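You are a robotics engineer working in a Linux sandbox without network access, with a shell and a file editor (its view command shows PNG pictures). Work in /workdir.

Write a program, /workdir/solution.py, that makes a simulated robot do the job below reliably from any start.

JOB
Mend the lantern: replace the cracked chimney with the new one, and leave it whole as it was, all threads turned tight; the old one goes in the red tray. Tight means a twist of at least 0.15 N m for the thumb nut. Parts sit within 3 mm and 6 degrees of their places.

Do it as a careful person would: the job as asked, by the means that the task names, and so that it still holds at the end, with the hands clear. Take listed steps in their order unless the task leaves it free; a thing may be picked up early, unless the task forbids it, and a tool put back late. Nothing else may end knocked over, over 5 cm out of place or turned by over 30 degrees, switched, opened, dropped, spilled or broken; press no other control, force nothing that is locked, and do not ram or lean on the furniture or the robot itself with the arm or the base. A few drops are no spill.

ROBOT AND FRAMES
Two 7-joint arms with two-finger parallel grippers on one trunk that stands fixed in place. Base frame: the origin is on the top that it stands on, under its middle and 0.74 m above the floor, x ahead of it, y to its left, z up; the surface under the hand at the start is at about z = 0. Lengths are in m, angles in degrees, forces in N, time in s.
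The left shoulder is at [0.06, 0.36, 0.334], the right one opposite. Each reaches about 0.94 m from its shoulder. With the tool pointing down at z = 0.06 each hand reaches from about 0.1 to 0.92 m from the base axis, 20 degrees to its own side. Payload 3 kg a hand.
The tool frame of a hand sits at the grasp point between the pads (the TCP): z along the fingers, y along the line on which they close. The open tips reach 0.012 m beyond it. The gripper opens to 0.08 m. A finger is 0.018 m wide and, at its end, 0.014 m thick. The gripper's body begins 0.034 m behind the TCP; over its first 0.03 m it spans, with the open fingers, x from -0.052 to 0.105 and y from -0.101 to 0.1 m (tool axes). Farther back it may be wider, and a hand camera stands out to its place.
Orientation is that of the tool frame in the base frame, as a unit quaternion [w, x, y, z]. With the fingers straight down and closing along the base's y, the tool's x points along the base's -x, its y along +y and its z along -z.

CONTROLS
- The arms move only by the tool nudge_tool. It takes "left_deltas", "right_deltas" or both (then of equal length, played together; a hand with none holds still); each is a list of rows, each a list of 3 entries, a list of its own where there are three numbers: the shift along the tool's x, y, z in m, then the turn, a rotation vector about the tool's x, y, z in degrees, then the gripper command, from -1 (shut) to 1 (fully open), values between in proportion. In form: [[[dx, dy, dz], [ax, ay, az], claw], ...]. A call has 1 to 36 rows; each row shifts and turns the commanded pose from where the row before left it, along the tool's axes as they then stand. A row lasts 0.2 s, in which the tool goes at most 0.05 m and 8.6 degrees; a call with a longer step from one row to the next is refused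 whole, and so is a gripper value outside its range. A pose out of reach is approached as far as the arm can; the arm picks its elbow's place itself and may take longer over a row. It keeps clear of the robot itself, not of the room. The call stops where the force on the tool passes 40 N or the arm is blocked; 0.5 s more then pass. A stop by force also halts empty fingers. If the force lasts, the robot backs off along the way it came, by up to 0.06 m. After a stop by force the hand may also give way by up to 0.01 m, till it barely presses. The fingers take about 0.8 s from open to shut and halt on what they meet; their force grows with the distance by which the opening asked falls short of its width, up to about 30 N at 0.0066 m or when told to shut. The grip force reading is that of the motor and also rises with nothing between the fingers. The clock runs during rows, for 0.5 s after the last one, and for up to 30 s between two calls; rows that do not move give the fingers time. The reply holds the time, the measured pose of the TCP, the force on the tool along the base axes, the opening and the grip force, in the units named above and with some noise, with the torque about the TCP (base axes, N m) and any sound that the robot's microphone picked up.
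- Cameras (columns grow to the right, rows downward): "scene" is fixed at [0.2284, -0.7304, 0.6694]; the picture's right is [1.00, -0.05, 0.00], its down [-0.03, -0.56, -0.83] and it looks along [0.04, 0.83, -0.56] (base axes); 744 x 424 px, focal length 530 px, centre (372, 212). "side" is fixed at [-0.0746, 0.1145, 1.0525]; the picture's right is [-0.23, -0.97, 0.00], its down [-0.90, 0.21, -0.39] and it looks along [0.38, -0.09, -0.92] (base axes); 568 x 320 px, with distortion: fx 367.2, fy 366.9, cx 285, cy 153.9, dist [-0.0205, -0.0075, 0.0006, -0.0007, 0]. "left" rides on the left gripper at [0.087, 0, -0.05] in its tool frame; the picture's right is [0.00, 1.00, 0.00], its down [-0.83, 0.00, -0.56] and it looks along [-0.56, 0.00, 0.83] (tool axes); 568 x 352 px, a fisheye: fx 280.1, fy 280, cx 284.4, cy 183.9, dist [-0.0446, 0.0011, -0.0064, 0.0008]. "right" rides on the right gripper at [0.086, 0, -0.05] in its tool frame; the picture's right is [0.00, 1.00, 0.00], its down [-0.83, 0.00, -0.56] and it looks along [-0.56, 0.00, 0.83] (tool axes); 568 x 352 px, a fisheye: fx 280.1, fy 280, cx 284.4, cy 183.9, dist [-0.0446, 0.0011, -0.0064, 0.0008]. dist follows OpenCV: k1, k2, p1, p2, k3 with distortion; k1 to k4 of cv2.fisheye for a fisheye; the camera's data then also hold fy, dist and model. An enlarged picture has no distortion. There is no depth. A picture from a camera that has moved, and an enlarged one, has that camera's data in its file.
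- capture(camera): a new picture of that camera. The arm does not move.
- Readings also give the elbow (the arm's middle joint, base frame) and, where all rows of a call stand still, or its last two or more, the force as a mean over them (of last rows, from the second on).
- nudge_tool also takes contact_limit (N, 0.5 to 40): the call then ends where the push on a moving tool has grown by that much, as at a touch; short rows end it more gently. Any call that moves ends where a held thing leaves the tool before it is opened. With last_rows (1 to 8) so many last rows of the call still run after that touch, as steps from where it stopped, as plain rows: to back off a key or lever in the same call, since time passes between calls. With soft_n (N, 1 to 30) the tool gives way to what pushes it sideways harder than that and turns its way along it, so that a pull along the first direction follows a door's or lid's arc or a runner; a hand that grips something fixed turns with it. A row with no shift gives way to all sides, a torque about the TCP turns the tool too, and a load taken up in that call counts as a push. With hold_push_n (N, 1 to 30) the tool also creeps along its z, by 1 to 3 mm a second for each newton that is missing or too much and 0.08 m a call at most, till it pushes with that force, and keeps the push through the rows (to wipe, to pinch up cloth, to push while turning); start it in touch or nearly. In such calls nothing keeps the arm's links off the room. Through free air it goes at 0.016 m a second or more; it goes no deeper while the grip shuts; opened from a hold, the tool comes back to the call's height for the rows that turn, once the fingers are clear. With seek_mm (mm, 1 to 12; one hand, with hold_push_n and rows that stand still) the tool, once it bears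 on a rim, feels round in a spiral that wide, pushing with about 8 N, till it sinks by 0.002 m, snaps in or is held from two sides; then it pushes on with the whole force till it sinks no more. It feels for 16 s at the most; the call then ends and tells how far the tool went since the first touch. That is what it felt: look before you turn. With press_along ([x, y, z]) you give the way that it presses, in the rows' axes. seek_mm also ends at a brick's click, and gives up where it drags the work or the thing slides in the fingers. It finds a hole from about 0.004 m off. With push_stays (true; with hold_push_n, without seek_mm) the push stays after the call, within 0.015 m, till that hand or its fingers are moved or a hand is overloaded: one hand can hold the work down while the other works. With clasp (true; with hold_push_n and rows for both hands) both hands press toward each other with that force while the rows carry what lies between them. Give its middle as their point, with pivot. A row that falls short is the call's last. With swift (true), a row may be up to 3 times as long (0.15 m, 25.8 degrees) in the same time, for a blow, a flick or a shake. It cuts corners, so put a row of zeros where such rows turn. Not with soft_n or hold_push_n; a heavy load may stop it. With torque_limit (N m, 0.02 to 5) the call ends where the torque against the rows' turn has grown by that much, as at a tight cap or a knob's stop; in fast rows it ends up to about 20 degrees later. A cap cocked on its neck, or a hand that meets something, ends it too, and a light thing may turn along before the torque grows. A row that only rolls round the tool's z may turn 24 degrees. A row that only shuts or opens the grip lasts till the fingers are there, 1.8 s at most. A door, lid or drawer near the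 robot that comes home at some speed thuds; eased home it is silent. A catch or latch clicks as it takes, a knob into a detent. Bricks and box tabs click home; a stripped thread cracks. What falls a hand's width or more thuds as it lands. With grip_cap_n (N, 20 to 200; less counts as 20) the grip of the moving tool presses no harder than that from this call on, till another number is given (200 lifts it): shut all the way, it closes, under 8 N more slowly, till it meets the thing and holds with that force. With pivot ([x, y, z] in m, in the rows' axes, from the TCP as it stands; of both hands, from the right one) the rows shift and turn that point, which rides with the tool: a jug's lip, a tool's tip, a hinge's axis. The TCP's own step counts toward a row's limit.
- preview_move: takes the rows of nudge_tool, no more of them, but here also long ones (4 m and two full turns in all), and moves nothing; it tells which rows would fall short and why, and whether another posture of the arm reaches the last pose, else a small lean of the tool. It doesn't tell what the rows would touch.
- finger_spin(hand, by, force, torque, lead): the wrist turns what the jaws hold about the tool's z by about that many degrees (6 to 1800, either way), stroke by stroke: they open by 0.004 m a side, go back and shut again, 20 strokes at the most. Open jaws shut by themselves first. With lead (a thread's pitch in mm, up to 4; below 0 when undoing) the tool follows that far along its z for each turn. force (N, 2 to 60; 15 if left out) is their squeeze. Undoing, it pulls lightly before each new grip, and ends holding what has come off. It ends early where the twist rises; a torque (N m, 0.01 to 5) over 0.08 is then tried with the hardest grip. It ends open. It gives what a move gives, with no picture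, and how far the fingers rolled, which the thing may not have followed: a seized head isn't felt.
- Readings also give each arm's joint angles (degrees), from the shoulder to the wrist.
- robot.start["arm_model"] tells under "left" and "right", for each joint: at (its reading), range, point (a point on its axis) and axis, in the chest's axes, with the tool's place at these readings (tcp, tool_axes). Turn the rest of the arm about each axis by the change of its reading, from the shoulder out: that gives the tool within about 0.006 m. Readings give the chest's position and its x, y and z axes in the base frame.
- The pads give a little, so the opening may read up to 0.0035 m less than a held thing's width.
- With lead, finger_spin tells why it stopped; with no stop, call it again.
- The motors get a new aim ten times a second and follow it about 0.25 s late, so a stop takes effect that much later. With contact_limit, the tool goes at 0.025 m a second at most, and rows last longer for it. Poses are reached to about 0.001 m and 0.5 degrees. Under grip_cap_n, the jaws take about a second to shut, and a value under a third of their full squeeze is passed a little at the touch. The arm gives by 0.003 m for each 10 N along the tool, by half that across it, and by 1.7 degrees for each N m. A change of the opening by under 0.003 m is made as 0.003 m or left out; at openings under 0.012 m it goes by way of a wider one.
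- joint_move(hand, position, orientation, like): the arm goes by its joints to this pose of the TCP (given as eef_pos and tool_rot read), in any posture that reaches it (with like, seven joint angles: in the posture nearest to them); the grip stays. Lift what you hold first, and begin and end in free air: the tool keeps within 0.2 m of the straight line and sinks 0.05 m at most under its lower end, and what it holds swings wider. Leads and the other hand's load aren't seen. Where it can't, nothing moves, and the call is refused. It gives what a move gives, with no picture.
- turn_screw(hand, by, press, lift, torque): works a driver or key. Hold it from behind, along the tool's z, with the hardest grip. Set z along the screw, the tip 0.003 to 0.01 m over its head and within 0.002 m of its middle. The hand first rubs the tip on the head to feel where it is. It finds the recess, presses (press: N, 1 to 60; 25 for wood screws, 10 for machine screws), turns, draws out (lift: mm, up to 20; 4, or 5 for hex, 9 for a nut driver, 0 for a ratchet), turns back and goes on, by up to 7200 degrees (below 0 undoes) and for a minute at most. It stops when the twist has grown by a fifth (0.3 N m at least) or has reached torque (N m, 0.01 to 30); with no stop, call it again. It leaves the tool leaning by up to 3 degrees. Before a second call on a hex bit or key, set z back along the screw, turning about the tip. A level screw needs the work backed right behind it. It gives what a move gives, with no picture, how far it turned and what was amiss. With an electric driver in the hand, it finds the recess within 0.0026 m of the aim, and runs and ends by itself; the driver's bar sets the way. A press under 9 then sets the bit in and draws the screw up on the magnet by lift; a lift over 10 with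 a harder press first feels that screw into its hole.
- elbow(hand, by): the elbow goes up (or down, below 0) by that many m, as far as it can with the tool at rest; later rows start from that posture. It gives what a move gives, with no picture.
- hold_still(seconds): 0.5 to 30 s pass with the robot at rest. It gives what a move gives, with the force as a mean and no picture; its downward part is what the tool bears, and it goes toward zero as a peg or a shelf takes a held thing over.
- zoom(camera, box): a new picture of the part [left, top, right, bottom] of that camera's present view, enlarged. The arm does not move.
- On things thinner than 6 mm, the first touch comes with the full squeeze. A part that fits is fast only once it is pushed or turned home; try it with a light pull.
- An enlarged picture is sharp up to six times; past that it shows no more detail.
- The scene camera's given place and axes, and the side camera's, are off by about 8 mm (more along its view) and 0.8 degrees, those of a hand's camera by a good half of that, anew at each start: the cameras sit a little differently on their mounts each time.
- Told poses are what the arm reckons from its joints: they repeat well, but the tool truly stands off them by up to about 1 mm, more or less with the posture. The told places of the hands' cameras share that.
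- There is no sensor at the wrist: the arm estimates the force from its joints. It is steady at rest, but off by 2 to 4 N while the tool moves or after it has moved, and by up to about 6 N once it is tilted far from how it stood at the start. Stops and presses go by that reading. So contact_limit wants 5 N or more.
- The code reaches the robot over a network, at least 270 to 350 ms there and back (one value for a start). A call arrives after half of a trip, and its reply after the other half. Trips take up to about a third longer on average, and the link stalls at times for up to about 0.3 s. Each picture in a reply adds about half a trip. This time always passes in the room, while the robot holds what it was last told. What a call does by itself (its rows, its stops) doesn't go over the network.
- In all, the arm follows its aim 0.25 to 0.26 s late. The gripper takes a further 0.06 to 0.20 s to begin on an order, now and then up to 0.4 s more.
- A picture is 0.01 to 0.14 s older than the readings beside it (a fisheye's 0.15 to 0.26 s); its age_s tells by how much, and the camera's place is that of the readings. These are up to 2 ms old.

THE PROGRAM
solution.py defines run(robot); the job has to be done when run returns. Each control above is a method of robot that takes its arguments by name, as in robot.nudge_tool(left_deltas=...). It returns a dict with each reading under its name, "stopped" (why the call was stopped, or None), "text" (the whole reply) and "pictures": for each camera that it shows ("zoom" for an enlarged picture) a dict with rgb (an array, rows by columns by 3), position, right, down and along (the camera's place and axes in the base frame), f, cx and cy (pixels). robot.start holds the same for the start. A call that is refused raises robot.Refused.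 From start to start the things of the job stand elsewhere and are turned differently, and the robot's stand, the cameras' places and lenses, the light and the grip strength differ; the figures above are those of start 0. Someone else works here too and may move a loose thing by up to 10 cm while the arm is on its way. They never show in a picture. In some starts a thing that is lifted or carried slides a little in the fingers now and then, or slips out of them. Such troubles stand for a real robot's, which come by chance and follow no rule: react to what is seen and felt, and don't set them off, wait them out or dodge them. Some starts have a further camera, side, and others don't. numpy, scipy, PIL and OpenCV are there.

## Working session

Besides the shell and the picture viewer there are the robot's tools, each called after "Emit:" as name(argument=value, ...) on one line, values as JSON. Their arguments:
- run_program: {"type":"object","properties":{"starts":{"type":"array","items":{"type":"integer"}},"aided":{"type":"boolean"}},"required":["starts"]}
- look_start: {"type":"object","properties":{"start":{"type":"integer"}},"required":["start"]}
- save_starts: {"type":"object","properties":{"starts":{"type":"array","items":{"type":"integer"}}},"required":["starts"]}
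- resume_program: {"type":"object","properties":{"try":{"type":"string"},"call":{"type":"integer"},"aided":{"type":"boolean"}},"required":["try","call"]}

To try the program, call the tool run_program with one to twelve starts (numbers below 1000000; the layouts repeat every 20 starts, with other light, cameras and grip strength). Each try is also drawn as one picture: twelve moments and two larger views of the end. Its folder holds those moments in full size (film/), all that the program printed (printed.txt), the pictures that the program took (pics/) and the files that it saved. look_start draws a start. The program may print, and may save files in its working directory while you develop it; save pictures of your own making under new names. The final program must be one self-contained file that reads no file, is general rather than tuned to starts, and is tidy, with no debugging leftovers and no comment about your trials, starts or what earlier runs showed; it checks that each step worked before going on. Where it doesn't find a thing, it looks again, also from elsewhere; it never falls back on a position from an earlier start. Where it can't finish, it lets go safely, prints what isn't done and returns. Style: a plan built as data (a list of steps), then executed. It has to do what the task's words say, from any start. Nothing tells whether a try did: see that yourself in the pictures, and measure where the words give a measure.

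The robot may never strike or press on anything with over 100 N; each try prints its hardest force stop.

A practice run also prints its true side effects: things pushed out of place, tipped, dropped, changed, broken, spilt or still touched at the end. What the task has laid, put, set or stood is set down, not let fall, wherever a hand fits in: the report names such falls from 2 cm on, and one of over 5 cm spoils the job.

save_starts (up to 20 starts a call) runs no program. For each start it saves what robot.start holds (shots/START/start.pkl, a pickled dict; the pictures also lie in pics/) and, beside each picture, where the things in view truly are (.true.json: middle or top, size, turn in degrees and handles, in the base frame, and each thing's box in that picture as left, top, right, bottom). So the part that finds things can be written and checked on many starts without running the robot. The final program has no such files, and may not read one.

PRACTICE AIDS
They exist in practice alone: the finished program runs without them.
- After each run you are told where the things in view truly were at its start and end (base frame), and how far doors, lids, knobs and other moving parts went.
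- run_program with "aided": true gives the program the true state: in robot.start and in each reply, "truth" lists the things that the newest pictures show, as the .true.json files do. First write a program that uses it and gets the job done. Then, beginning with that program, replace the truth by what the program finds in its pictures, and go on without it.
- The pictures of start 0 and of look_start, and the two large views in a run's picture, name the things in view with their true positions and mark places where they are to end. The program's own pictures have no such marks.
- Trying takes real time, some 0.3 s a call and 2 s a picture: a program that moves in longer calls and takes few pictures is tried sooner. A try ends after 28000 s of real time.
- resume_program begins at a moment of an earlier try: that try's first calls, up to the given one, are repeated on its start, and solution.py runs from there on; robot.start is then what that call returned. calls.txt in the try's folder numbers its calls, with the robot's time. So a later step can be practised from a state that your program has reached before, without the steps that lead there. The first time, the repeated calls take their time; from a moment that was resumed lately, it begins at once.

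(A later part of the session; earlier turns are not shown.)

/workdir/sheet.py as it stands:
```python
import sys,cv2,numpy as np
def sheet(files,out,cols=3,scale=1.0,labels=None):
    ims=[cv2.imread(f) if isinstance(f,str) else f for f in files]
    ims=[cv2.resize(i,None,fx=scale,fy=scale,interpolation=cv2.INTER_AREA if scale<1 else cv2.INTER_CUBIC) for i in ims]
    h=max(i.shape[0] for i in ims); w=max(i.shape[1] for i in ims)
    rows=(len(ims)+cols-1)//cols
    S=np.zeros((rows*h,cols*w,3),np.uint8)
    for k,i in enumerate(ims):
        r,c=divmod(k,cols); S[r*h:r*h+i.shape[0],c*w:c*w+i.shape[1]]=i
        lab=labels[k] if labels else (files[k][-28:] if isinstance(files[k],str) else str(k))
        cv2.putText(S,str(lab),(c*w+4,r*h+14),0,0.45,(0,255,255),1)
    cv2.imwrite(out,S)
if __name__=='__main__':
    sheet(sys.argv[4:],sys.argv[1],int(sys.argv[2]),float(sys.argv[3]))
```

Emit:
run_program(starts=[0,2,5,6,7,8,10,12,13,15,16,18], aided=true)

```text
start 0: the program ran to its end; ended at 129 s after 74 calls; force stops 0; side effects: none; picture: runs/018_start0/film.png
truly, at the start (base frame, m): lantern foot middle [0.21, 0.037, 0.077], turned -95.0 degrees; new chimney middle [0.341, -0.267, 0.067], turned -102.0 degrees; lantern hood middle [0.21, 0.037, 0.179], turned -95.0 degrees; thumb nut middle [0.214, 0.092, 0.153], turned -95.0 degrees; thumb nut middle [0.205, -0.019, 0.153], turned -95.0 degrees; cracked chimney middle [0.21, 0.037, 0.08], turned -95.0 degrees; red tray top [0.363, 0.279, 0.005], turned -105.0 degrees; lantern leaflet middle [0.595, -0.075, 0.133], turned -93.0 degrees; red tray middle [0.363, 0.279, 0.015], turned -105.0 degrees; spares tray middle [0.318, -0.231, 0.006], turned -102.0 degrees
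truly, at the end (base frame, m): lantern foot middle [0.21, 0.037, 0.077], turned -95.0 degrees; new chimney middle [0.341, -0.267, 0.067], turned -103.0 degrees; lantern hood middle [0.21, 0.037, 0.179], turned -95.0 degrees; thumb nut middle [0.214, 0.092, 0.153], turned -95.0 degrees; thumb nut middle [0.205, -0.019, 0.153], turned -95.0 degrees; cracked chimney middle [0.21, 0.037, 0.08], turned -95.0 degrees; red tray top [0.363, 0.279, 0.005], turned -105.0 degrees; spares tray middle [0.318, -0.231, 0.006], turned -102.0 degrees; lantern leaflet middle [0.595, -0.075, 0.133], turned -93.0 degrees
truly, parts that move: blender speed dial turns from 0 (shut) to 120 (open) degrees: 0 at the start, 0 to 0 on the way, 0 at the end
grip t=112.6 p=[ 0.3413 -0.267   0.1138] yaw=-26.9 F=[-1.5, 0.6, 0.0] T=[0.02, -0.28, 0.02] gap=0.0567 gf=23.8  
         new chimney [0.341, -0.267, 0.067] y-103.0 t0
lift t=113.9 p=[ 0.3409 -0.267   0.1399] yaw=-26.9 F=[0.7, -1.5, -1.1] T=[0.03, 0.02, -0.12] gap=0.057 gf=23.8  
         new chimney [0.341, -0.267, 0.093] y-103.0 t0
lift t=115.3 p=[ 0.3404 -0.2672  0.2006] yaw=-26.9 F=[-0.5, -0.6, -0.6] T=[0.08, -0.16, -0.16] gap=0.057 gf=24.0  
         new chimney [0.34, -0.267, 0.153] y-103.0 t0
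lift t=117.1 p=[ 0.3409 -0.2675  0.2998] yaw=-26.9 F=[1.8, 1.0, -2.5] T=[0.01, 0.0, 0.0] gap=0.057 gf=24.0  
         new chimney [0.34, -0.268, 0.253] y-103.0 t0
carry t=119.3 p=[ 0.2936 -0.1568  0.3596] yaw=-26.9 F=[1.8, 1.0, -1.6] T=[-0.13, 0.12, 0.02] gap=0.057 gf=23.9  
         new chimney [0.293, -0.157, 0.313] y-103.0 t0
back t=122.8 p=[ 0.3413 -0.267   0.1351] yaw=-26.9 F=[1.7, -0.2, -1.1] T=[0.05, 0.09, 0.03] gap=0.057 gf=23.8  
         new chimney [0.341, -0.267, 0.088] y-103.0 t0
end t=128.5 p=[ 0.3405 -0.2668  0.3005] yaw=-26.9 F=[0.0, -0.9, -1.6] T=[0.13, -0.05, -0.07] gap=0.0797 gf=0.0  
         new chimney [0.341, -0.267, 0.067] y-103.0 t0

start 2: the program ran to its end; ended at 130 s after 74 calls; force stops 0; side effects: none; picture: runs/018_start2/film.png
truly, at the start (base frame, m): lantern foot middle [0.575, -0.105, 0.077], turned 58.0 degrees; new chimney middle [0.396, 0.235, 0.067], turned 79.0 degrees; lantern hood middle [0.575, -0.105, 0.179], turned 58.0 degrees; thumb nut middle [0.545, -0.152, 0.153], turned 58.0 degrees; thumb nut middle [0.605, -0.058, 0.153], turned 58.0 degrees; cracked chimney middle [0.575, -0.105, 0.08], turned 58.0 degrees; red tray top [0.385, -0.3, 0.005], turned 87.0 degrees; spares tray middle [0.42, 0.2, 0.006], turned 79.0 degrees; red tray middle [0.385, -0.3, 0.015], turned 87.0 degrees
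truly, at the end (base frame, m): lantern foot middle [0.575, -0.105, 0.077], turned 58.0 degrees; new chimney middle [0.396, 0.235, 0.067], turned 79.0 degrees; lantern hood middle [0.575, -0.105, 0.179], turned 58.0 degrees; thumb nut middle [0.545, -0.152, 0.153], turned 58.0 degrees; thumb nut middle [0.605, -0.058, 0.153], turned 58.0 degrees; cracked chimney middle [0.575, -0.105, 0.08], turned 58.0 degrees; red tray top [0.385, -0.3, 0.005], turned 87.0 degrees; spares tray middle [0.42, 0.2, 0.006], turned 79.0 degrees; lantern leaflet middle [0.173, -0.015, 0.133], turned 89.0 degrees
grip t=113.0 p=[0.3958 0.2353 0.114 ] yaw=27.0 F=[1.1, -0.7, 1.5] T=[0.1, 0.06, 0.08] gap=0.0564 gf=25.7  
         new chimney [0.396, 0.235, 0.067] y79.0 t0
lift t=114.2 p=[0.3956 0.2352 0.1402] yaw=27.0 F=[0.4, -0.1, -4.7] T=[0.08, -0.15, -0.01] gap=0.0568 gf=25.7  
         new chimney [0.396, 0.235, 0.093] y79.0 t0
lift t=116.0 p=[0.3957 0.2347 0.2   ] yaw=27.0 F=[1.1, 0.8, -2.1] T=[0.0, 0.06, 0.02] gap=0.0568 gf=25.5  
         new chimney [0.396, 0.234, 0.153] y79.0 t0
lift t=118.0 p=[0.3958 0.2349 0.3011] yaw=27.0 F=[0.3, -0.5, -2.7] T=[-0.04, -0.03, -0.02] gap=0.0568 gf=25.7  
         new chimney [0.396, 0.235, 0.253] y79.0 t0
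carry t=120.1 p=[0.4522 0.1291 0.3603] yaw=27.0 F=[0.6, 1.4, -0.9] T=[-0.07, 0.0, -0.1] gap=0.0568 gf=25.6  
         new chimney [0.452, 0.129, 0.313] y79.0 t0
back t=123.5 p=[0.3953 0.2357 0.1356] yaw=27.0 F=[0.5, 0.8, 0.1] T=[-0.03, -0.05, 0.15] gap=0.0568 gf=25.6  
         new chimney [0.396, 0.235, 0.088] y79.0 t0
end t=129.5 p=[0.3957 0.2357 0.3006] yaw=27.0 F=[0.4, -0.9, 0.1] T=[0.16, -0.03, 0.04] gap=0.0795 gf=0.0  
         new chimney [0.396, 0.235, 0.067] y79.0 t0

start 5: the program ran to its end; ended at 128 s after 74 calls; force stops 0; side effects: none; picture: runs/018_start5/film.png
truly, at the start (base frame, m): lantern foot middle [0.471, 0.141, 0.077], turned 162.0 degrees; new chimney middle [0.172, -0.012, 0.067], turned -180.0 degrees; lantern hood middle [0.471, 0.141, 0.179], turned 162.0 degrees; thumb nut middle [0.524, 0.124, 0.153], turned 162.0 degrees; thumb nut middle [0.417, 0.159, 0.153], turned 162.0 degrees; cracked chimney middle [0.471, 0.141, 0.08], turned 162.0 degrees; red tray top [0.727, 0.001, 0.005], turned -173.0 degrees; lantern leaflet middle [0.383, -0.244, 0.133], turned -166.0 degrees; red tray middle [0.727, 0.001, 0.015], turned -173.0 degrees
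truly, at the end (base frame, m): lantern foot middle [0.471, 0.141, 0.077], turned 162.0 degrees; new chimney middle [0.17, -0.014, 0.067], turned 180.0 degrees; lantern hood middle [0.471, 0.141, 0.179], turned 162.0 degrees; thumb nut middle [0.524, 0.124, 0.153], turned 162.0 degrees; thumb nut middle [0.417, 0.159, 0.153], turned 162.0 degrees; cracked chimney middle [0.471, 0.141, 0.08], turned 162.0 degrees; red tray top [0.727, 0.001, 0.005], turned -173.0 degrees; spares tray middle [0.202, 0.018, 0.006], turned -180.0 degrees; lantern leaflet middle [0.383, -0.244, 0.133], turned -166.0 degrees
grip t=109.5 p=[ 0.1729 -0.0122  0.1142] yaw=89.8 F=[-1.2, -0.1, -0.6] T=[-0.09, 0.03, -0.14] gap=0.0577 gf=21.0  
         new chimney [0.173, -0.012, 0.067] y-180.0 t1
lift t=110.8 p=[ 0.1728 -0.0122  0.1403] yaw=89.8 F=[-1.1, -0.4, -1.9] T=[0.07, 0.1, -0.18] gap=0.0581 gf=20.9  
         new chimney [0.172, -0.012, 0.093] y-180.0 t1
lift t=112.4 p=[ 0.1723 -0.0129  0.2006] yaw=89.8 F=[-0.3, 0.5, -1.8] T=[-0.05, 0.1, -0.07] gap=0.0581 gf=20.9  
         new chimney [0.172, -0.013, 0.153] y-180.0 t1
lift t=114.4 p=[ 0.1724 -0.0128  0.3003] yaw=89.8 F=[-1.2, -0.1, -1.6] T=[0.0, 0.09, -0.09] gap=0.0581 gf=21.3  
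         new chimney [0.172, -0.013, 0.253] y-180.0 t1
carry t=117.3 p=[0.2784 0.0429 0.3598] yaw=89.8 F=[-0.4, -0.7, -0.7] T=[0.03, -0.06, -0.18] gap=0.0581 gf=20.6  
         new chimney [0.278, 0.043, 0.313] y-180.0 t1
back t=121.0 p=[ 0.1715 -0.0123  0.1352] yaw=89.8 F=[-0.4, 0.4, -1.9] T=[-0.04, 0.15, -0.22] gap=0.0581 gf=21.0  
         new chimney [0.171, -0.012, 0.088] y-180.0 t1
end t=127.4 p=[ 0.1725 -0.0116  0.3003] yaw=89.8 F=[-0.9, 0.5, 0.1] T=[-0.03, 0.1, -0.23] gap=0.0799 gf=0.2  
         new chimney [0.17, -0.014, 0.067] y180.0 t0

start 6: the program ran to its end; ended at 133 s after 74 calls; force stops 0; side effects: none; picture: runs/018_start6/film.png
truly, at the start (base frame, m): lantern foot middle [0.499, 0.107, 0.077], turned 156.0 degrees; new chimney middle [0.212, 0.004, 0.067], turned -157.0 degrees; lantern hood middle [0.499, 0.107, 0.179], turned 156.0 degrees; thumb nut middle [0.551, 0.085, 0.153], turned 156.0 degrees; thumb nut middle [0.448, 0.13, 0.153], turned 156.0 degrees; cracked chimney middle [0.499, 0.107, 0.08], turned 156.0 degrees; red tray top [0.716, 0.038, 0.005], turned -156.0 degrees; lantern leaflet middle [0.491, -0.239, 0.133], turned 174.0 degrees; red tray middle [0.716, 0.038, 0.015], turned -156.0 degrees
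truly, at the end (base frame, m): lantern foot middle [0.499, 0.107, 0.077], turned 156.0 degrees; new chimney middle [0.211, 0.007, 0.067], turned -158.0 degrees; lantern hood middle [0.499, 0.107, 0.179], turned 156.0 degrees; thumb nut middle [0.551, 0.085, 0.153], turned 156.0 degrees; thumb nut middle [0.448, 0.13, 0.153], turned 156.0 degrees; cracked chimney middle [0.499, 0.107, 0.08], turned 156.0 degrees; red tray top [0.716, 0.038, 0.005], turned -156.0 degrees; spares tray middle [0.228, 0.043, 0.006], turned -157.0 degrees; lantern leaflet middle [0.491, -0.239, 0.133], turned 174.0 degrees
grip t=114.7 p=[0.2119 0.0036 0.1141] yaw=-89.9 F=[0.3, -4.3, 1.6] T=[0.58, 0.2, 0.01] gap=0.0578 gf=21.5  
         new chimney [0.212, 0.004, 0.067] y-157.0 t0
lift t=116.0 p=[0.2122 0.0044 0.14  ] yaw=-89.9 F=[-0.7, -3.2, -0.5] T=[0.34, -0.08, -0.15] gap=0.0578 gf=21.9  
         new chimney [0.212, 0.005, 0.093] y-157.0 t0
lift t=117.7 p=[0.2114 0.0039 0.2003] yaw=-89.9 F=[0.1, -2.5, 1.1] T=[0.36, -0.02, -0.16] gap=0.0578 gf=21.9  
         new chimney [0.212, 0.004, 0.153] y-157.0 t0
lift t=119.8 p=[0.2122 0.0039 0.3004] yaw=-89.9 F=[-2.0, -1.6, -1.2] T=[0.19, -0.21, -0.12] gap=0.0578 gf=21.5  
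         new chimney [0.212, 0.004, 0.253] y-157.0 t0
carry t=122.0 p=[0.3253 0.0446 0.3604] yaw=-89.9 F=[0.4, -0.6, 0.0] T=[0.06, -0.03, -0.16] gap=0.0578 gf=21.3  
         new chimney [0.325, 0.045, 0.313] y-157.0 t0
back t=125.7 p=[0.2116 0.0038 0.1351] yaw=-90.0 F=[0.2, -1.8, 1.1] T=[0.21, -0.07, 0.05] gap=0.0578 gf=21.6  
         new chimney [0.212, 0.004, 0.088] y-157.0 t0
end t=132.2 p=[0.2114 0.0036 0.3007] yaw=-90.0 F=[-0.5, -2.5, 2.7] T=[0.39, -0.17, -0.12] gap=0.0799 gf=0.1  
         new chimney [0.211, 0.007, 0.067] y-158.0 t0

start 7: the program ran to its end; ended at 129 s after 74 calls; force stops 0; side effects: none; picture: runs/018_start7/film.png
truly, at the start (base frame, m): lantern foot middle [0.181, 0.045, 0.077], turned -89.0 degrees; new chimney middle [0.326, -0.31, 0.067], turned -105.0 degrees; lantern hood middle [0.181, 0.045, 0.179], turned -89.0 degrees; thumb nut middle [0.18, 0.101, 0.153], turned -89.0 degrees; thumb nut middle [0.182, -0.011, 0.153], turned -89.0 degrees; cracked chimney middle [0.181, 0.045, 0.08], turned -89.0 degrees; red tray top [0.323, 0.298, 0.005], turned -68.0 degrees; lantern leaflet middle [0.591, -0.017, 0.133], turned -86.0 degrees; red tray middle [0.323, 0.298, 0.015], turned -68.0 degrees
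truly, at the end (base frame, m): lantern foot middle [0.181, 0.045, 0.077], turned -89.0 degrees; new chimney middle [0.326, -0.309, 0.067], turned -105.0 degrees; lantern hood middle [0.181, 0.045, 0.179], turned -89.0 degrees; thumb nut middle [0.18, 0.101, 0.153], turned -89.0 degrees; thumb nut middle [0.182, -0.011, 0.153], turned -89.0 degrees; cracked chimney middle [0.181, 0.045, 0.08], turned -89.0 degrees; red tray top [0.323, 0.298, 0.005], turned -68.0 degrees; spares tray middle [0.305, -0.273, 0.006], turned -105.0 degrees; lantern leaflet middle [0.591, -0.017, 0.133], turned -86.0 degrees
truly, parts that move: blender speed dial turns from 0 (shut) to 120 (open) degrees: 0 at the start, 0 to 0 on the way, 0 at the end
grip t=112.0 p=[ 0.3266 -0.3101  0.1137] yaw=-26.8 F=[-0.5, 1.3, 1.0] T=[-0.26, -0.14, 0.0] gap=0.0566 gf=21.4  
         new chimney [0.326, -0.309, 0.067] y-105.0 t0
lift t=113.2 p=[ 0.3265 -0.3102  0.1398] yaw=-26.8 F=[1.1, -0.2, -1.0] T=[0.07, 0.12, -0.19] gap=0.0566 gf=22.1  
         new chimney [0.326, -0.309, 0.093] y-105.0 t0
lift t=114.9 p=[ 0.3255 -0.3105  0.1998] yaw=-26.8 F=[0.8, 1.7, -2.8] T=[-0.31, 0.08, -0.23] gap=0.0566 gf=22.7  
         new chimney [0.325, -0.31, 0.153] y-105.0 t0
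lift t=117.0 p=[ 0.326  -0.3103  0.3004] yaw=-26.8 F=[0.8, 0.0, -1.5] T=[0.02, 0.06, -0.18] gap=0.0566 gf=22.0  
         new chimney [0.326, -0.31, 0.253] y-105.0 t0
carry t=119.2 p=[ 0.2806 -0.1991  0.3595] yaw=-26.8 F=[0.1, 1.5, -0.1] T=[-0.11, 0.01, -0.03] gap=0.0566 gf=21.9  
         new chimney [0.28, -0.198, 0.313] y-105.0 t0
back t=122.8 p=[ 0.3267 -0.3101  0.1349] yaw=-26.9 F=[-0.6, 1.2, -1.2] T=[-0.18, -0.11, 0.05] gap=0.0566 gf=21.8  
         new chimney [0.326, -0.309, 0.088] y-105.0 t0
end t=128.7 p=[ 0.3262 -0.3104  0.3006] yaw=-26.8 F=[0.9, 2.2, -0.8] T=[-0.24, 0.02, -0.14] gap=0.0796 gf=0.1  
         new chimney [0.326, -0.309, 0.067] y-105.0 t0

start 8: the program ran to its end; ended at 130 s after 74 calls; force stops 0; side effects: none; picture: runs/018_start8/film.png
truly, at the start (base frame, m): lantern foot middle [0.246, 0.053, 0.077], turned -105.0 degrees; new chimney middle [0.342, -0.269, 0.067], turned -105.0 degrees; lantern hood middle [0.246, 0.053, 0.179], turned -105.0 degrees; thumb nut middle [0.26, 0.107, 0.153], turned -105.0 degrees; thumb nut middle [0.232, -0.001, 0.153], turned -105.0 degrees; cracked chimney middle [0.246, 0.053, 0.08], turned -105.0 degrees; red tray top [0.343, 0.265, 0.005], turned -94.0 degrees; lantern leaflet middle [0.599, -0.026, 0.133], turned -96.0 degrees; red tray middle [0.343, 0.265, 0.015], turned -94.0 degrees; blender plug middle [0.733, 0.72, 0.28], turned -90.0 degrees
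truly, at the end (base frame, m): lantern foot middle [0.246, 0.053, 0.077], turned -105.0 degrees; new chimney middle [0.342, -0.269, 0.067], turned -105.0 degrees; lantern hood middle [0.246, 0.053, 0.179], turned -105.0 degrees; thumb nut middle [0.26, 0.107, 0.153], turned -105.0 degrees; thumb nut middle [0.232, -0.001, 0.153], turned -105.0 degrees; cracked chimney middle [0.246, 0.053, 0.08], turned -105.0 degrees; red tray top [0.343, 0.265, 0.005], turned -94.0 degrees; spares tray middle [0.32, -0.232, 0.006], turned -105.0 degrees; lantern leaflet middle [0.599, -0.026, 0.133], turned -96.0 degrees; blender jug middle [0.59, 0.775, 0.438], turned -90.0 degrees; blender speed dial middle [0.497, 0.8, 0.27], turned to 0.0 degrees (shut 0.0, open 120.0)
truly, parts that move: blender speed dial turns from 0 (shut) to 120 (open) degrees: 0 at the start, 0 to 0 on the way, 0 at the end
grip t=113.0 p=[ 0.3418 -0.269   0.1139] yaw=-27.0 F=[0.3, 0.6, 0.2] T=[-0.22, 0.14, 0.19] gap=0.0566 gf=24.2  
         new chimney [0.342, -0.269, 0.067] y-105.0 t0
lift t=114.2 p=[ 0.3419 -0.2692  0.1399] yaw=-27.0 F=[0.1, -0.3, -1.6] T=[-0.16, 0.1, 0.12] gap=0.0566 gf=24.9  
         new chimney [0.342, -0.269, 0.093] y-105.0 t0
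lift t=115.8 p=[ 0.3423 -0.2692  0.2008] yaw=-27.0 F=[0.0, 0.4, -1.8] T=[-0.18, 0.19, 0.08] gap=0.0566 gf=24.1  
         new chimney [0.342, -0.269, 0.153] y-105.0 t0
lift t=117.9 p=[ 0.3421 -0.269   0.2999] yaw=-27.1 F=[1.0, 0.7, -2.5] T=[-0.18, 0.27, 0.08] gap=0.0566 gf=24.6  
         new chimney [0.341, -0.269, 0.252] y-105.0 t0
carry t=120.1 p=[ 0.3076 -0.1542  0.3601] yaw=-27.1 F=[1.2, -0.8, -1.5] T=[-0.19, 0.25, 0.27] gap=0.0566 gf=24.3  
         new chimney [0.307, -0.154, 0.313] y-105.0 t0
back t=123.7 p=[ 0.3416 -0.2688  0.1347] yaw=-27.1 F=[0.6, 0.0, -1.8] T=[-0.22, 0.22, 0.37] gap=0.0566 gf=24.6  
         new chimney [0.341, -0.268, 0.087] y-105.0 t0
end t=129.4 p=[ 0.3415 -0.2695  0.2996] yaw=-27.1 F=[-0.1, 0.4, -0.9] T=[-0.16, 0.12, 0.33] gap=0.0796 gf=0.1  
         new chimney [0.342, -0.269, 0.067] y-105.0 t0

start 10: the program ran to its end; ended at 128 s after 74 calls; force stops 0; side effects: none; picture: runs/018_start10/film.png
truly, at the start (base frame, m): lantern foot middle [0.285, 0.014, 0.077], turned -114.0 degrees; new chimney middle [0.347, -0.29, 0.067], turned -70.0 degrees; lantern hood middle [0.285, 0.014, 0.179], turned -114.0 degrees; thumb nut middle [0.308, 0.065, 0.153], turned -114.0 degrees; thumb nut middle [0.262, -0.037, 0.153], turned -114.0 degrees; cracked chimney middle [0.285, 0.014, 0.08], turned -114.0 degrees; red tray top [0.309, 0.248, 0.005], turned -82.0 degrees; lantern leaflet middle [0.586, 0.022, 0.133], turned -85.0 degrees; red tray middle [0.309, 0.248, 0.015], turned -82.0 degrees
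truly, at the end (base frame, m): lantern foot middle [0.285, 0.014, 0.077], turned -114.0 degrees; new chimney middle [0.346, -0.29, 0.067], turned -70.0 degrees; lantern hood middle [0.285, 0.014, 0.179], turned -114.0 degrees; thumb nut middle [0.308, 0.065, 0.153], turned -114.0 degrees; thumb nut middle [0.262, -0.037, 0.153], turned -114.0 degrees; cracked chimney middle [0.285, 0.014, 0.08], turned -114.0 degrees; red tray top [0.309, 0.248, 0.005], turned -82.0 degrees; spares tray middle [0.308, -0.272, 0.006], turned -70.0 degrees; lantern leaflet middle [0.586, 0.022, 0.133], turned -85.0 degrees
truly, parts that move: blender speed dial turns from 0 (shut) to 120 (open) degrees: 0 at the start, 0 to 0 on the way, 0 at the end
grip t=111.3 p=[ 0.347  -0.2901  0.1138] yaw=-27.2 F=[1.3, -0.7, 1.7] T=[-0.06, 0.0, 0.13] gap=0.0579 gf=25.0  
         new chimney [0.347, -0.29, 0.067] y-70.0 t0
lift t=112.5 p=[ 0.3463 -0.2901  0.1401] yaw=-27.2 F=[1.4, -0.3, -2.1] T=[0.07, -0.06, -0.06] gap=0.0579 gf=24.5  
         new chimney [0.346, -0.29, 0.093] y-70.0 t0
lift t=114.1 p=[ 0.3466 -0.2899  0.1997] yaw=-27.2 F=[2.7, -0.5, -0.6] T=[0.0, 0.16, 0.22] gap=0.0579 gf=25.1  
         new chimney [0.347, -0.29, 0.153] y-70.0 t0
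lift t=116.1 p=[ 0.346  -0.2906  0.3008] yaw=-27.2 F=[1.1, -1.8, -2.4] T=[0.03, -0.1, 0.17] gap=0.0579 gf=25.6  
         new chimney [0.346, -0.29, 0.254] y-70.0 t0
carry t=118.4 p=[ 0.3221 -0.1721  0.3599] yaw=-27.2 F=[0.9, -1.7, -0.6] T=[0.14, -0.13, 0.23] gap=0.0579 gf=25.4  
         new chimney [0.322, -0.172, 0.313] y-70.0 t0
back t=121.8 p=[ 0.3461 -0.2894  0.1356] yaw=-27.2 F=[2.3, -0.5, -0.8] T=[0.03, 0.0, -0.02] gap=0.0579 gf=25.3  
         new chimney [0.346, -0.289, 0.089] y-70.0 t0
end t=127.5 p=[ 0.3467 -0.29    0.3006] yaw=-27.2 F=[0.4, -1.6, 0.3] T=[0.02, 0.11, 0.2] gap=0.0799 gf=0.0  
         new chimney [0.346, -0.29, 0.067] y-70.0 t0

start 12: the program ran to its end; ended at 129 s after 74 calls; force stops 0; side effects: none; picture: runs/018_start12/film.png
truly, at the start (base frame, m): lantern foot middle [0.505, -0.111, 0.077], turned 71.0 degrees; new chimney middle [0.411, 0.19, 0.067], turned 97.0 degrees; lantern hood middle [0.505, -0.111, 0.179], turned 71.0 degrees; thumb nut middle [0.487, -0.164, 0.153], turned 71.0 degrees; thumb nut middle [0.524, -0.058, 0.153], turned 71.0 degrees; cracked chimney middle [0.505, -0.111, 0.08], turned 71.0 degrees; red tray top [0.378, -0.378, 0.005], turned 105.0 degrees; spares tray middle [0.445, 0.164, 0.006], turned 97.0 degrees; red tray middle [0.378, -0.378, 0.015], turned 105.0 degrees
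truly, at the end (base frame, m): lantern foot middle [0.505, -0.111, 0.077], turned 71.0 degrees; new chimney middle [0.411, 0.19, 0.067], turned 97.0 degrees; lantern hood middle [0.505, -0.111, 0.179], turned 71.0 degrees; thumb nut middle [0.487, -0.164, 0.153], turned 71.0 degrees; thumb nut middle [0.524, -0.058, 0.153], turned 71.0 degrees; cracked chimney middle [0.505, -0.111, 0.08], turned 71.0 degrees; red tray top [0.378, -0.378, 0.005], turned 105.0 degrees; spares tray middle [0.445, 0.164, 0.006], turned 97.0 degrees; lantern leaflet middle [0.176, -0.039, 0.133], turned 88.0 degrees; red tray middle [0.378, -0.378, 0.015], turned 105.0 degrees
grip t=111.6 p=[0.411  0.1903 0.114 ] yaw=27.2 F=[0.7, 1.2, 0.1] T=[-0.05, 0.18, 0.08] gap=0.0577 gf=23.3  
         new chimney [0.411, 0.19, 0.067] y97.0 t0
lift t=112.8 p=[0.4111 0.1898 0.1412] yaw=27.2 F=[0.3, 0.7, -3.4] T=[-0.13, 0.11, 0.02] gap=0.0577 gf=23.1  
         new chimney [0.412, 0.19, 0.094] y97.0 t0
lift t=114.5 p=[0.4104 0.1899 0.2007] yaw=27.2 F=[0.9, -0.2, -2.1] T=[-0.09, -0.02, -0.06] gap=0.0577 gf=23.3  
         new chimney [0.411, 0.19, 0.153] y97.0 t0
lift t=116.5 p=[0.4102 0.1898 0.3006] yaw=27.2 F=[0.9, 0.5, -2.3] T=[0.03, -0.01, 0.14] gap=0.0577 gf=23.3  
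         new chimney [0.411, 0.19, 0.253] y97.0 t0
carry t=118.6 p=[0.4477 0.0752 0.3607] yaw=27.2 F=[0.1, 0.4, -1.7] T=[-0.04, -0.1, 0.09] gap=0.0577 gf=23.5  
         new chimney [0.448, 0.076, 0.313] y97.0 t0
back t=122.0 p=[0.4106 0.1898 0.1354] yaw=27.1 F=[1.5, 0.4, -1.1] T=[-0.14, 0.1, 0.08] gap=0.0577 gf=23.1  
         new chimney [0.411, 0.19, 0.088] y97.0 t0
end t=128.0 p=[0.4102 0.1902 0.3001] yaw=27.1 F=[0.7, 0.4, -1.9] T=[-0.01, 0.24, -0.06] gap=0.0797 gf=0.0  
         new chimney [0.411, 0.19, 0.067] y97.0 t0

start 13: the program ran to its end; ended at 132 s after 74 calls; force stops 0; side effects: none; picture: runs/018_start13/film.png
truly, at the start (base frame, m): lantern foot middle [0.456, 0.123, 0.077], turned 156.0 degrees; new chimney middle [0.171, -0.008, 0.067], turned -178.0 degrees; lantern hood middle [0.456, 0.123, 0.179], turned 156.0 degrees; thumb nut middle [0.507, 0.1, 0.153], turned 156.0 degrees; thumb nut middle [0.405, 0.146, 0.153], turned 156.0 degrees; cracked chimney middle [0.456, 0.123, 0.08], turned 156.0 degrees; red tray top [0.73, -0.022, 0.005], turned 179.0 degrees; red tray middle [0.73, -0.022, 0.015], turned 179.0 degrees; lantern leaflet middle [0.373, -0.242, 0.133], turned -169.0 degrees
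truly, at the end (base frame, m): lantern foot middle [0.456, 0.123, 0.077], turned 156.0 degrees; new chimney middle [0.171, -0.01, 0.067], turned -178.0 degrees; lantern hood middle [0.456, 0.123, 0.179], turned 156.0 degrees; thumb nut middle [0.507, 0.1, 0.153], turned 156.0 degrees; thumb nut middle [0.405, 0.146, 0.153], turned 156.0 degrees; cracked chimney middle [0.456, 0.123, 0.08], turned 156.0 degrees; red tray top [0.73, -0.022, 0.005], turned 179.0 degrees; spares tray middle [0.2, 0.023, 0.006], turned -178.0 degrees; lantern leaflet middle [0.373, -0.242, 0.133], turned -169.0 degrees
grip t=113.9 p=[ 0.1706 -0.008   0.1144] yaw=90.0 F=[0.8, 0.9, 2.6] T=[-0.08, 0.11, 0.18] gap=0.0577 gf=24.4  
         new chimney [0.171, -0.008, 0.067] y-178.0 t0
lift t=115.1 p=[ 0.1703 -0.0084  0.1412] yaw=90.0 F=[1.0, 1.5, -0.5] T=[-0.2, 0.19, 0.13] gap=0.0581 gf=24.1  
         new chimney [0.171, -0.008, 0.094] y-178.0 t1
lift t=116.8 p=[ 0.1711 -0.0081  0.2012] yaw=90.0 F=[0.9, -0.6, -1.9] T=[-0.01, 0.09, -0.01] gap=0.0581 gf=24.7  
         new chimney [0.171, -0.008, 0.153] y-178.0 t1
lift t=118.8 p=[ 0.1711 -0.0086  0.3011] yaw=90.0 F=[0.7, 0.2, -1.3] T=[-0.07, 0.12, -0.02] gap=0.0581 gf=24.5  
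         new chimney [0.171, -0.008, 0.254] y-178.0 t1
carry t=121.3 p=[0.2804 0.0413 0.3603] yaw=90.0 F=[0.5, 1.1, 0.1] T=[-0.07, 0.16, 0.05] gap=0.0581 gf=23.9  
         new chimney [0.281, 0.042, 0.313] y-178.0 t1
back t=124.8 p=[ 0.1709 -0.0078  0.1358] yaw=90.2 F=[1.3, 2.2, -0.2] T=[-0.35, 0.12, 0.05] gap=0.0581 gf=24.4  
         new chimney [0.171, -0.007, 0.088] y-178.0 t1
end t=130.8 p=[ 0.1702 -0.0082  0.3004] yaw=90.0 F=[1.6, 0.0, 1.5] T=[-0.03, 0.18, 0.02] gap=0.0801 gf=0.1  
         new chimney [0.171, -0.01, 0.067] y-178.0 t0

start 15: the program ran to its end; ended at 133 s after 74 calls; force stops 0; side effects: none; picture: runs/018_start15/film.png
truly, at the start (base frame, m): lantern foot middle [0.507, -0.029, 0.077], turned 56.0 degrees; new chimney middle [0.406, 0.222, 0.067], turned 83.0 degrees; lantern hood middle [0.507, -0.029, 0.179], turned 56.0 degrees; thumb nut middle [0.475, -0.075, 0.153], turned 56.0 degrees; thumb nut middle [0.538, 0.018, 0.153], turned 56.0 degrees; cracked chimney middle [0.507, -0.029, 0.08], turned 56.0 degrees; red tray top [0.423, -0.334, 0.005], turned 107.0 degrees; red tray middle [0.423, -0.334, 0.015], turned 107.0 degrees; spares tray middle [0.432, 0.189, 0.006], turned 83.0 degrees
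truly, at the end (base frame, m): lantern foot middle [0.507, -0.029, 0.077], turned 56.0 degrees; new chimney middle [0.405, 0.221, 0.067], turned 83.0 degrees; lantern hood middle [0.507, -0.029, 0.179], turned 56.0 degrees; thumb nut middle [0.475, -0.075, 0.153], turned 56.0 degrees; thumb nut middle [0.538, 0.018, 0.153], turned 56.0 degrees; cracked chimney middle [0.507, -0.029, 0.08], turned 56.0 degrees; red tray top [0.423, -0.334, 0.005], turned 107.0 degrees; spares tray middle [0.432, 0.189, 0.006], turned 83.0 degrees; lantern leaflet middle [0.184, -0.024, 0.133], turned 85.0 degrees; red tray middle [0.423, -0.334, 0.015], turned 107.0 degrees
grip t=115.5 p=[0.4058 0.2223 0.1142] yaw=26.8 F=[-1.4, -0.6, -1.0] T=[0.04, -0.19, 0.05] gap=0.0575 gf=21.6  
         new chimney [0.406, 0.222, 0.067] y83.0 t0
lift t=116.8 p=[0.4057 0.2219 0.1401] yaw=26.8 F=[-0.1, 0.1, -3.1] T=[0.12, 0.08, 0.08] gap=0.0575 gf=21.0  
         new chimney [0.405, 0.222, 0.092] y83.0 t0
lift t=118.4 p=[0.4059 0.2224 0.2004] yaw=26.8 F=[-0.4, -0.5, -3.0] T=[0.26, 0.02, 0.06] gap=0.0575 gf=21.2  
         new chimney [0.406, 0.222, 0.152] y83.0 t0
lift t=120.5 p=[0.4056 0.2222 0.3   ] yaw=26.8 F=[-0.4, 0.5, -2.5] T=[0.07, -0.06, 0.14] gap=0.0575 gf=21.2  
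         new chimney [0.405, 0.222, 0.252] y83.0 t0
carry t=122.7 p=[0.4507 0.1103 0.3607] yaw=26.8 F=[-0.1, -0.3, -3.4] T=[0.13, 0.02, 0.21] gap=0.0575 gf=21.0  
         new chimney [0.45, 0.11, 0.313] y83.0 t0
back t=126.2 p=[0.4062 0.2223 0.1353] yaw=26.8 F=[-2.0, 0.3, -2.1] T=[0.26, -0.12, 0.13] gap=0.0575 gf=21.4  
         new chimney [0.406, 0.222, 0.088] y83.0 t0
end t=132.2 p=[0.4054 0.2227 0.3006] yaw=26.8 F=[-0.7, -0.9, -1.2] T=[0.18, 0.06, 0.08] gap=0.08 gf=0.0  
         new chimney [0.405, 0.221, 0.067] y83.0 t0

start 16: the program ran to its end; ended at 131 s after 74 calls; force stops 0; side effects: none; picture: runs/018_start16/film.png
truly, at the start (base frame, m): lantern foot middle [0.209, 0.04, 0.077], turned -76.0 degrees; new chimney middle [0.35, -0.26, 0.067], turned -79.0 degrees; lantern hood middle [0.209, 0.04, 0.179], turned -76.0 degrees; thumb nut middle [0.196, 0.094, 0.153], turned -76.0 degrees; thumb nut middle [0.222, -0.015, 0.153], turned -76.0 degrees; cracked chimney middle [0.209, 0.04, 0.08], turned -76.0 degrees; red tray top [0.329, 0.277, 0.005], turned -81.0 degrees; lantern leaflet middle [0.595, -0.07, 0.133], turned -86.0 degrees; red tray middle [0.329, 0.277, 0.015], turned -81.0 degrees; spares tray middle [0.315, -0.236, 0.006], turned -79.0 degrees
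truly, at the end (base frame, m): lantern foot middle [0.209, 0.04, 0.077], turned -76.0 degrees; new chimney middle [0.349, -0.26, 0.067], turned -79.0 degrees; lantern hood middle [0.209, 0.04, 0.179], turned -76.0 degrees; thumb nut middle [0.196, 0.094, 0.153], turned -76.0 degrees; thumb nut middle [0.222, -0.015, 0.153], turned -76.0 degrees; cracked chimney middle [0.209, 0.04, 0.08], turned -76.0 degrees; red tray top [0.329, 0.277, 0.005], turned -81.0 degrees; spares tray middle [0.315, -0.236, 0.006], turned -79.0 degrees; lantern leaflet middle [0.595, -0.07, 0.133], turned -86.0 degrees
truly, parts that move: blender speed dial turns from 0 (shut) to 120 (open) degrees: 0 at the start, 0 to 0 on the way, 0 at the end
grip t=113.5 p=[ 0.35   -0.2601  0.1142] yaw=-26.8 F=[-2.1, -0.9, -0.6] T=[0.2, -0.1, -0.02] gap=0.0564 gf=24.9  
         new chimney [0.35, -0.26, 0.067] y-79.0 t0
lift t=114.7 p=[ 0.3494 -0.26    0.1399] yaw=-26.8 F=[-1.7, -1.2, -5.2] T=[0.24, 0.0, -0.03] gap=0.0566 gf=25.1  
         new chimney [0.349, -0.26, 0.092] y-79.0 t0
lift t=116.4 p=[ 0.3502 -0.2606  0.1997] yaw=-26.9 F=[0.3, -0.5, -2.6] T=[0.09, 0.22, 0.01] gap=0.0566 gf=25.1  
         new chimney [0.35, -0.26, 0.152] y-79.0 t0
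lift t=118.5 p=[ 0.3498 -0.2602  0.2998] yaw=-26.9 F=[-0.5, 0.5, -1.9] T=[0.01, 0.11, 0.04] gap=0.0566 gf=25.2  
         new chimney [0.349, -0.26, 0.252] y-79.0 t0
carry t=120.7 p=[ 0.2989 -0.1513  0.36  ] yaw=-26.9 F=[-1.2, -1.0, -1.8] T=[0.12, 0.02, -0.12] gap=0.0566 gf=24.6  
         new chimney [0.298, -0.151, 0.313] y-79.0 t0
back t=124.3 p=[ 0.35   -0.2597  0.1351] yaw=-26.8 F=[-1.2, -1.6, -2.9] T=[0.31, 0.09, 0.03] gap=0.0566 gf=24.8  
         new chimney [0.35, -0.26, 0.087] y-79.0 t0
end t=130.3 p=[ 0.3494 -0.2605  0.3006] yaw=-26.8 F=[1.8, -0.6, -1.2] T=[0.02, 0.34, -0.08] gap=0.0796 gf=0.1  
         new chimney [0.349, -0.26, 0.067] y-79.0 t0

start 18: the program ran to its end; ended at 131 s after 74 calls; force stops 0; side effects: none; picture: runs/018_start18/film.png
truly, at the start (base frame, m): lantern foot middle [0.442, -0.095, 0.077], turned 89.0 degrees; new chimney middle [0.416, 0.23, 0.067], turned 76.0 degrees; lantern hood middle [0.442, -0.095, 0.179], turned 89.0 degrees; thumb nut middle [0.441, -0.151, 0.153], turned 89.0 degrees; thumb nut middle [0.443, -0.039, 0.153], turned 89.0 degrees; cracked chimney middle [0.442, -0.095, 0.08], turned 89.0 degrees; red tray top [0.341, -0.318, 0.005], turned 82.0 degrees; spares tray middle [0.438, 0.194, 0.006], turned 76.0 degrees; red tray middle [0.341, -0.318, 0.015], turned 82.0 degrees
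truly, at the end (base frame, m): lantern foot middle [0.442, -0.095, 0.077], turned 89.0 degrees; new chimney middle [0.416, 0.23, 0.067], turned 76.0 degrees; lantern hood middle [0.442, -0.095, 0.179], turned 89.0 degrees; thumb nut middle [0.441, -0.151, 0.153], turned 89.0 degrees; thumb nut middle [0.443, -0.039, 0.153], turned 89.0 degrees; cracked chimney middle [0.442, -0.095, 0.08], turned 89.0 degrees; red tray top [0.341, -0.318, 0.005], turned 82.0 degrees; spares tray middle [0.438, 0.194, 0.006], turned 76.0 degrees; lantern leaflet middle [0.195, 0.012, 0.133], turned 89.0 degrees
grip t=113.4 p=[0.4159 0.23   0.1145] yaw=27.0 F=[-0.6, 1.7, -0.9] T=[-0.18, -0.02, 0.16] gap=0.057 gf=25.2  
         new chimney [0.416, 0.23, 0.067] y76.0 t0
lift t=114.6 p=[0.4155 0.2302 0.1403] yaw=27.0 F=[0.1, 0.4, -2.4] T=[0.03, 0.01, -0.08] gap=0.057 gf=25.0  
         new chimney [0.416, 0.231, 0.093] y76.0 t0
lift t=116.3 p=[0.4157 0.2296 0.1999] yaw=27.0 F=[-0.1, 0.6, -3.1] T=[0.05, 0.1, -0.08] gap=0.057 gf=25.2  
         new chimney [0.416, 0.23, 0.152] y76.0 t0
lift t=118.4 p=[0.4152 0.2301 0.3002] yaw=27.0 F=[0.1, 1.7, -2.7] T=[0.05, 0.06, -0.15] gap=0.057 gf=25.2  
         new chimney [0.416, 0.23, 0.253] y76.0 t0
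carry t=120.5 p=[0.4262 0.1104 0.3603] yaw=27.0 F=[0.8, 1.8, -2.3] T=[-0.17, 0.15, 0.09] gap=0.057 gf=25.4  
         new chimney [0.427, 0.111, 0.313] y76.0 t0
back t=124.1 p=[0.4161 0.2303 0.1349] yaw=27.0 F=[-0.1, 0.9, -2.0] T=[0.04, 0.05, 0.18] gap=0.057 gf=25.4  
         new chimney [0.416, 0.231, 0.087] y76.0 t0
end t=130.4 p=[0.4154 0.2301 0.3004] yaw=27.0 F=[-0.1, 1.2, -0.2] T=[0.13, -0.1, -0.05] gap=0.0801 gf=0.0  
         new chimney [0.416, 0.23, 0.067] y76.0 t0
```

```bash
cd /workdir && cat > dev/pk.py <<'EOF'
import pickle,glob,cv2,numpy as np,sys
sys.path.insert(0,'/workdir')
from sheet import sheet
def load(f): return pickle.load(open(f,'rb'))
def bgr(p): return np.ascontiguousarray(p['rgb'][...,::-1])
if __name__=='__main__':
    fs=sys.argv[3:]
    sheet([bgr(load(f)['pic']) for f in fs],'/workdir/v/a.png',int(sys.argv[1]),float(sys.argv[2]),[f[5:-4] for f in fs])
EOF
python3 dev/pk.py 4 0.8 $(for s in 0 6 7 13 15 18; do echo runs/018_start$s/survey_left.pkl runs/018_start$s/survey_right.pkl; done)
```

```text
(no output)
```

View /workdir/v/a.png

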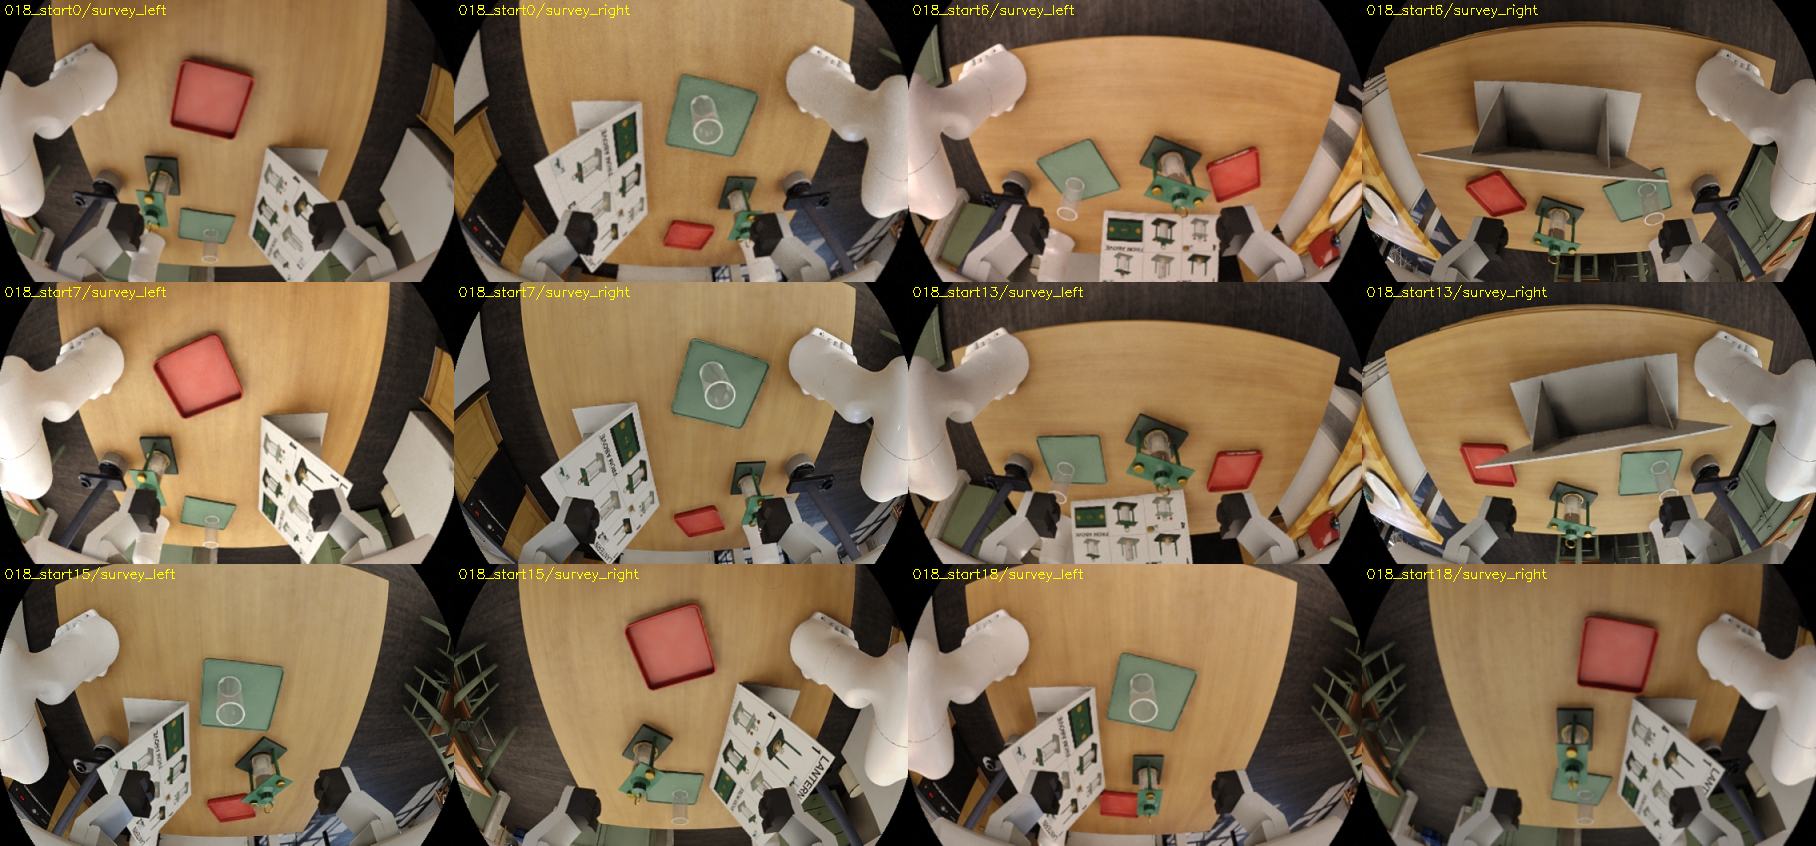

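```bash
cd /workdir && python3 dev/pk.py 6 0.52 $(for s in 0 6 15; do for n in cal0 cal1 cal2 cal3 hov0 nut0; do echo runs/018_start$s/right_$n.pkl; done; done; for s in 2 5 7 8 10 12; do echo runs/018_start$s/left_nut1.pkl; done)
```

```text
(no output)
```

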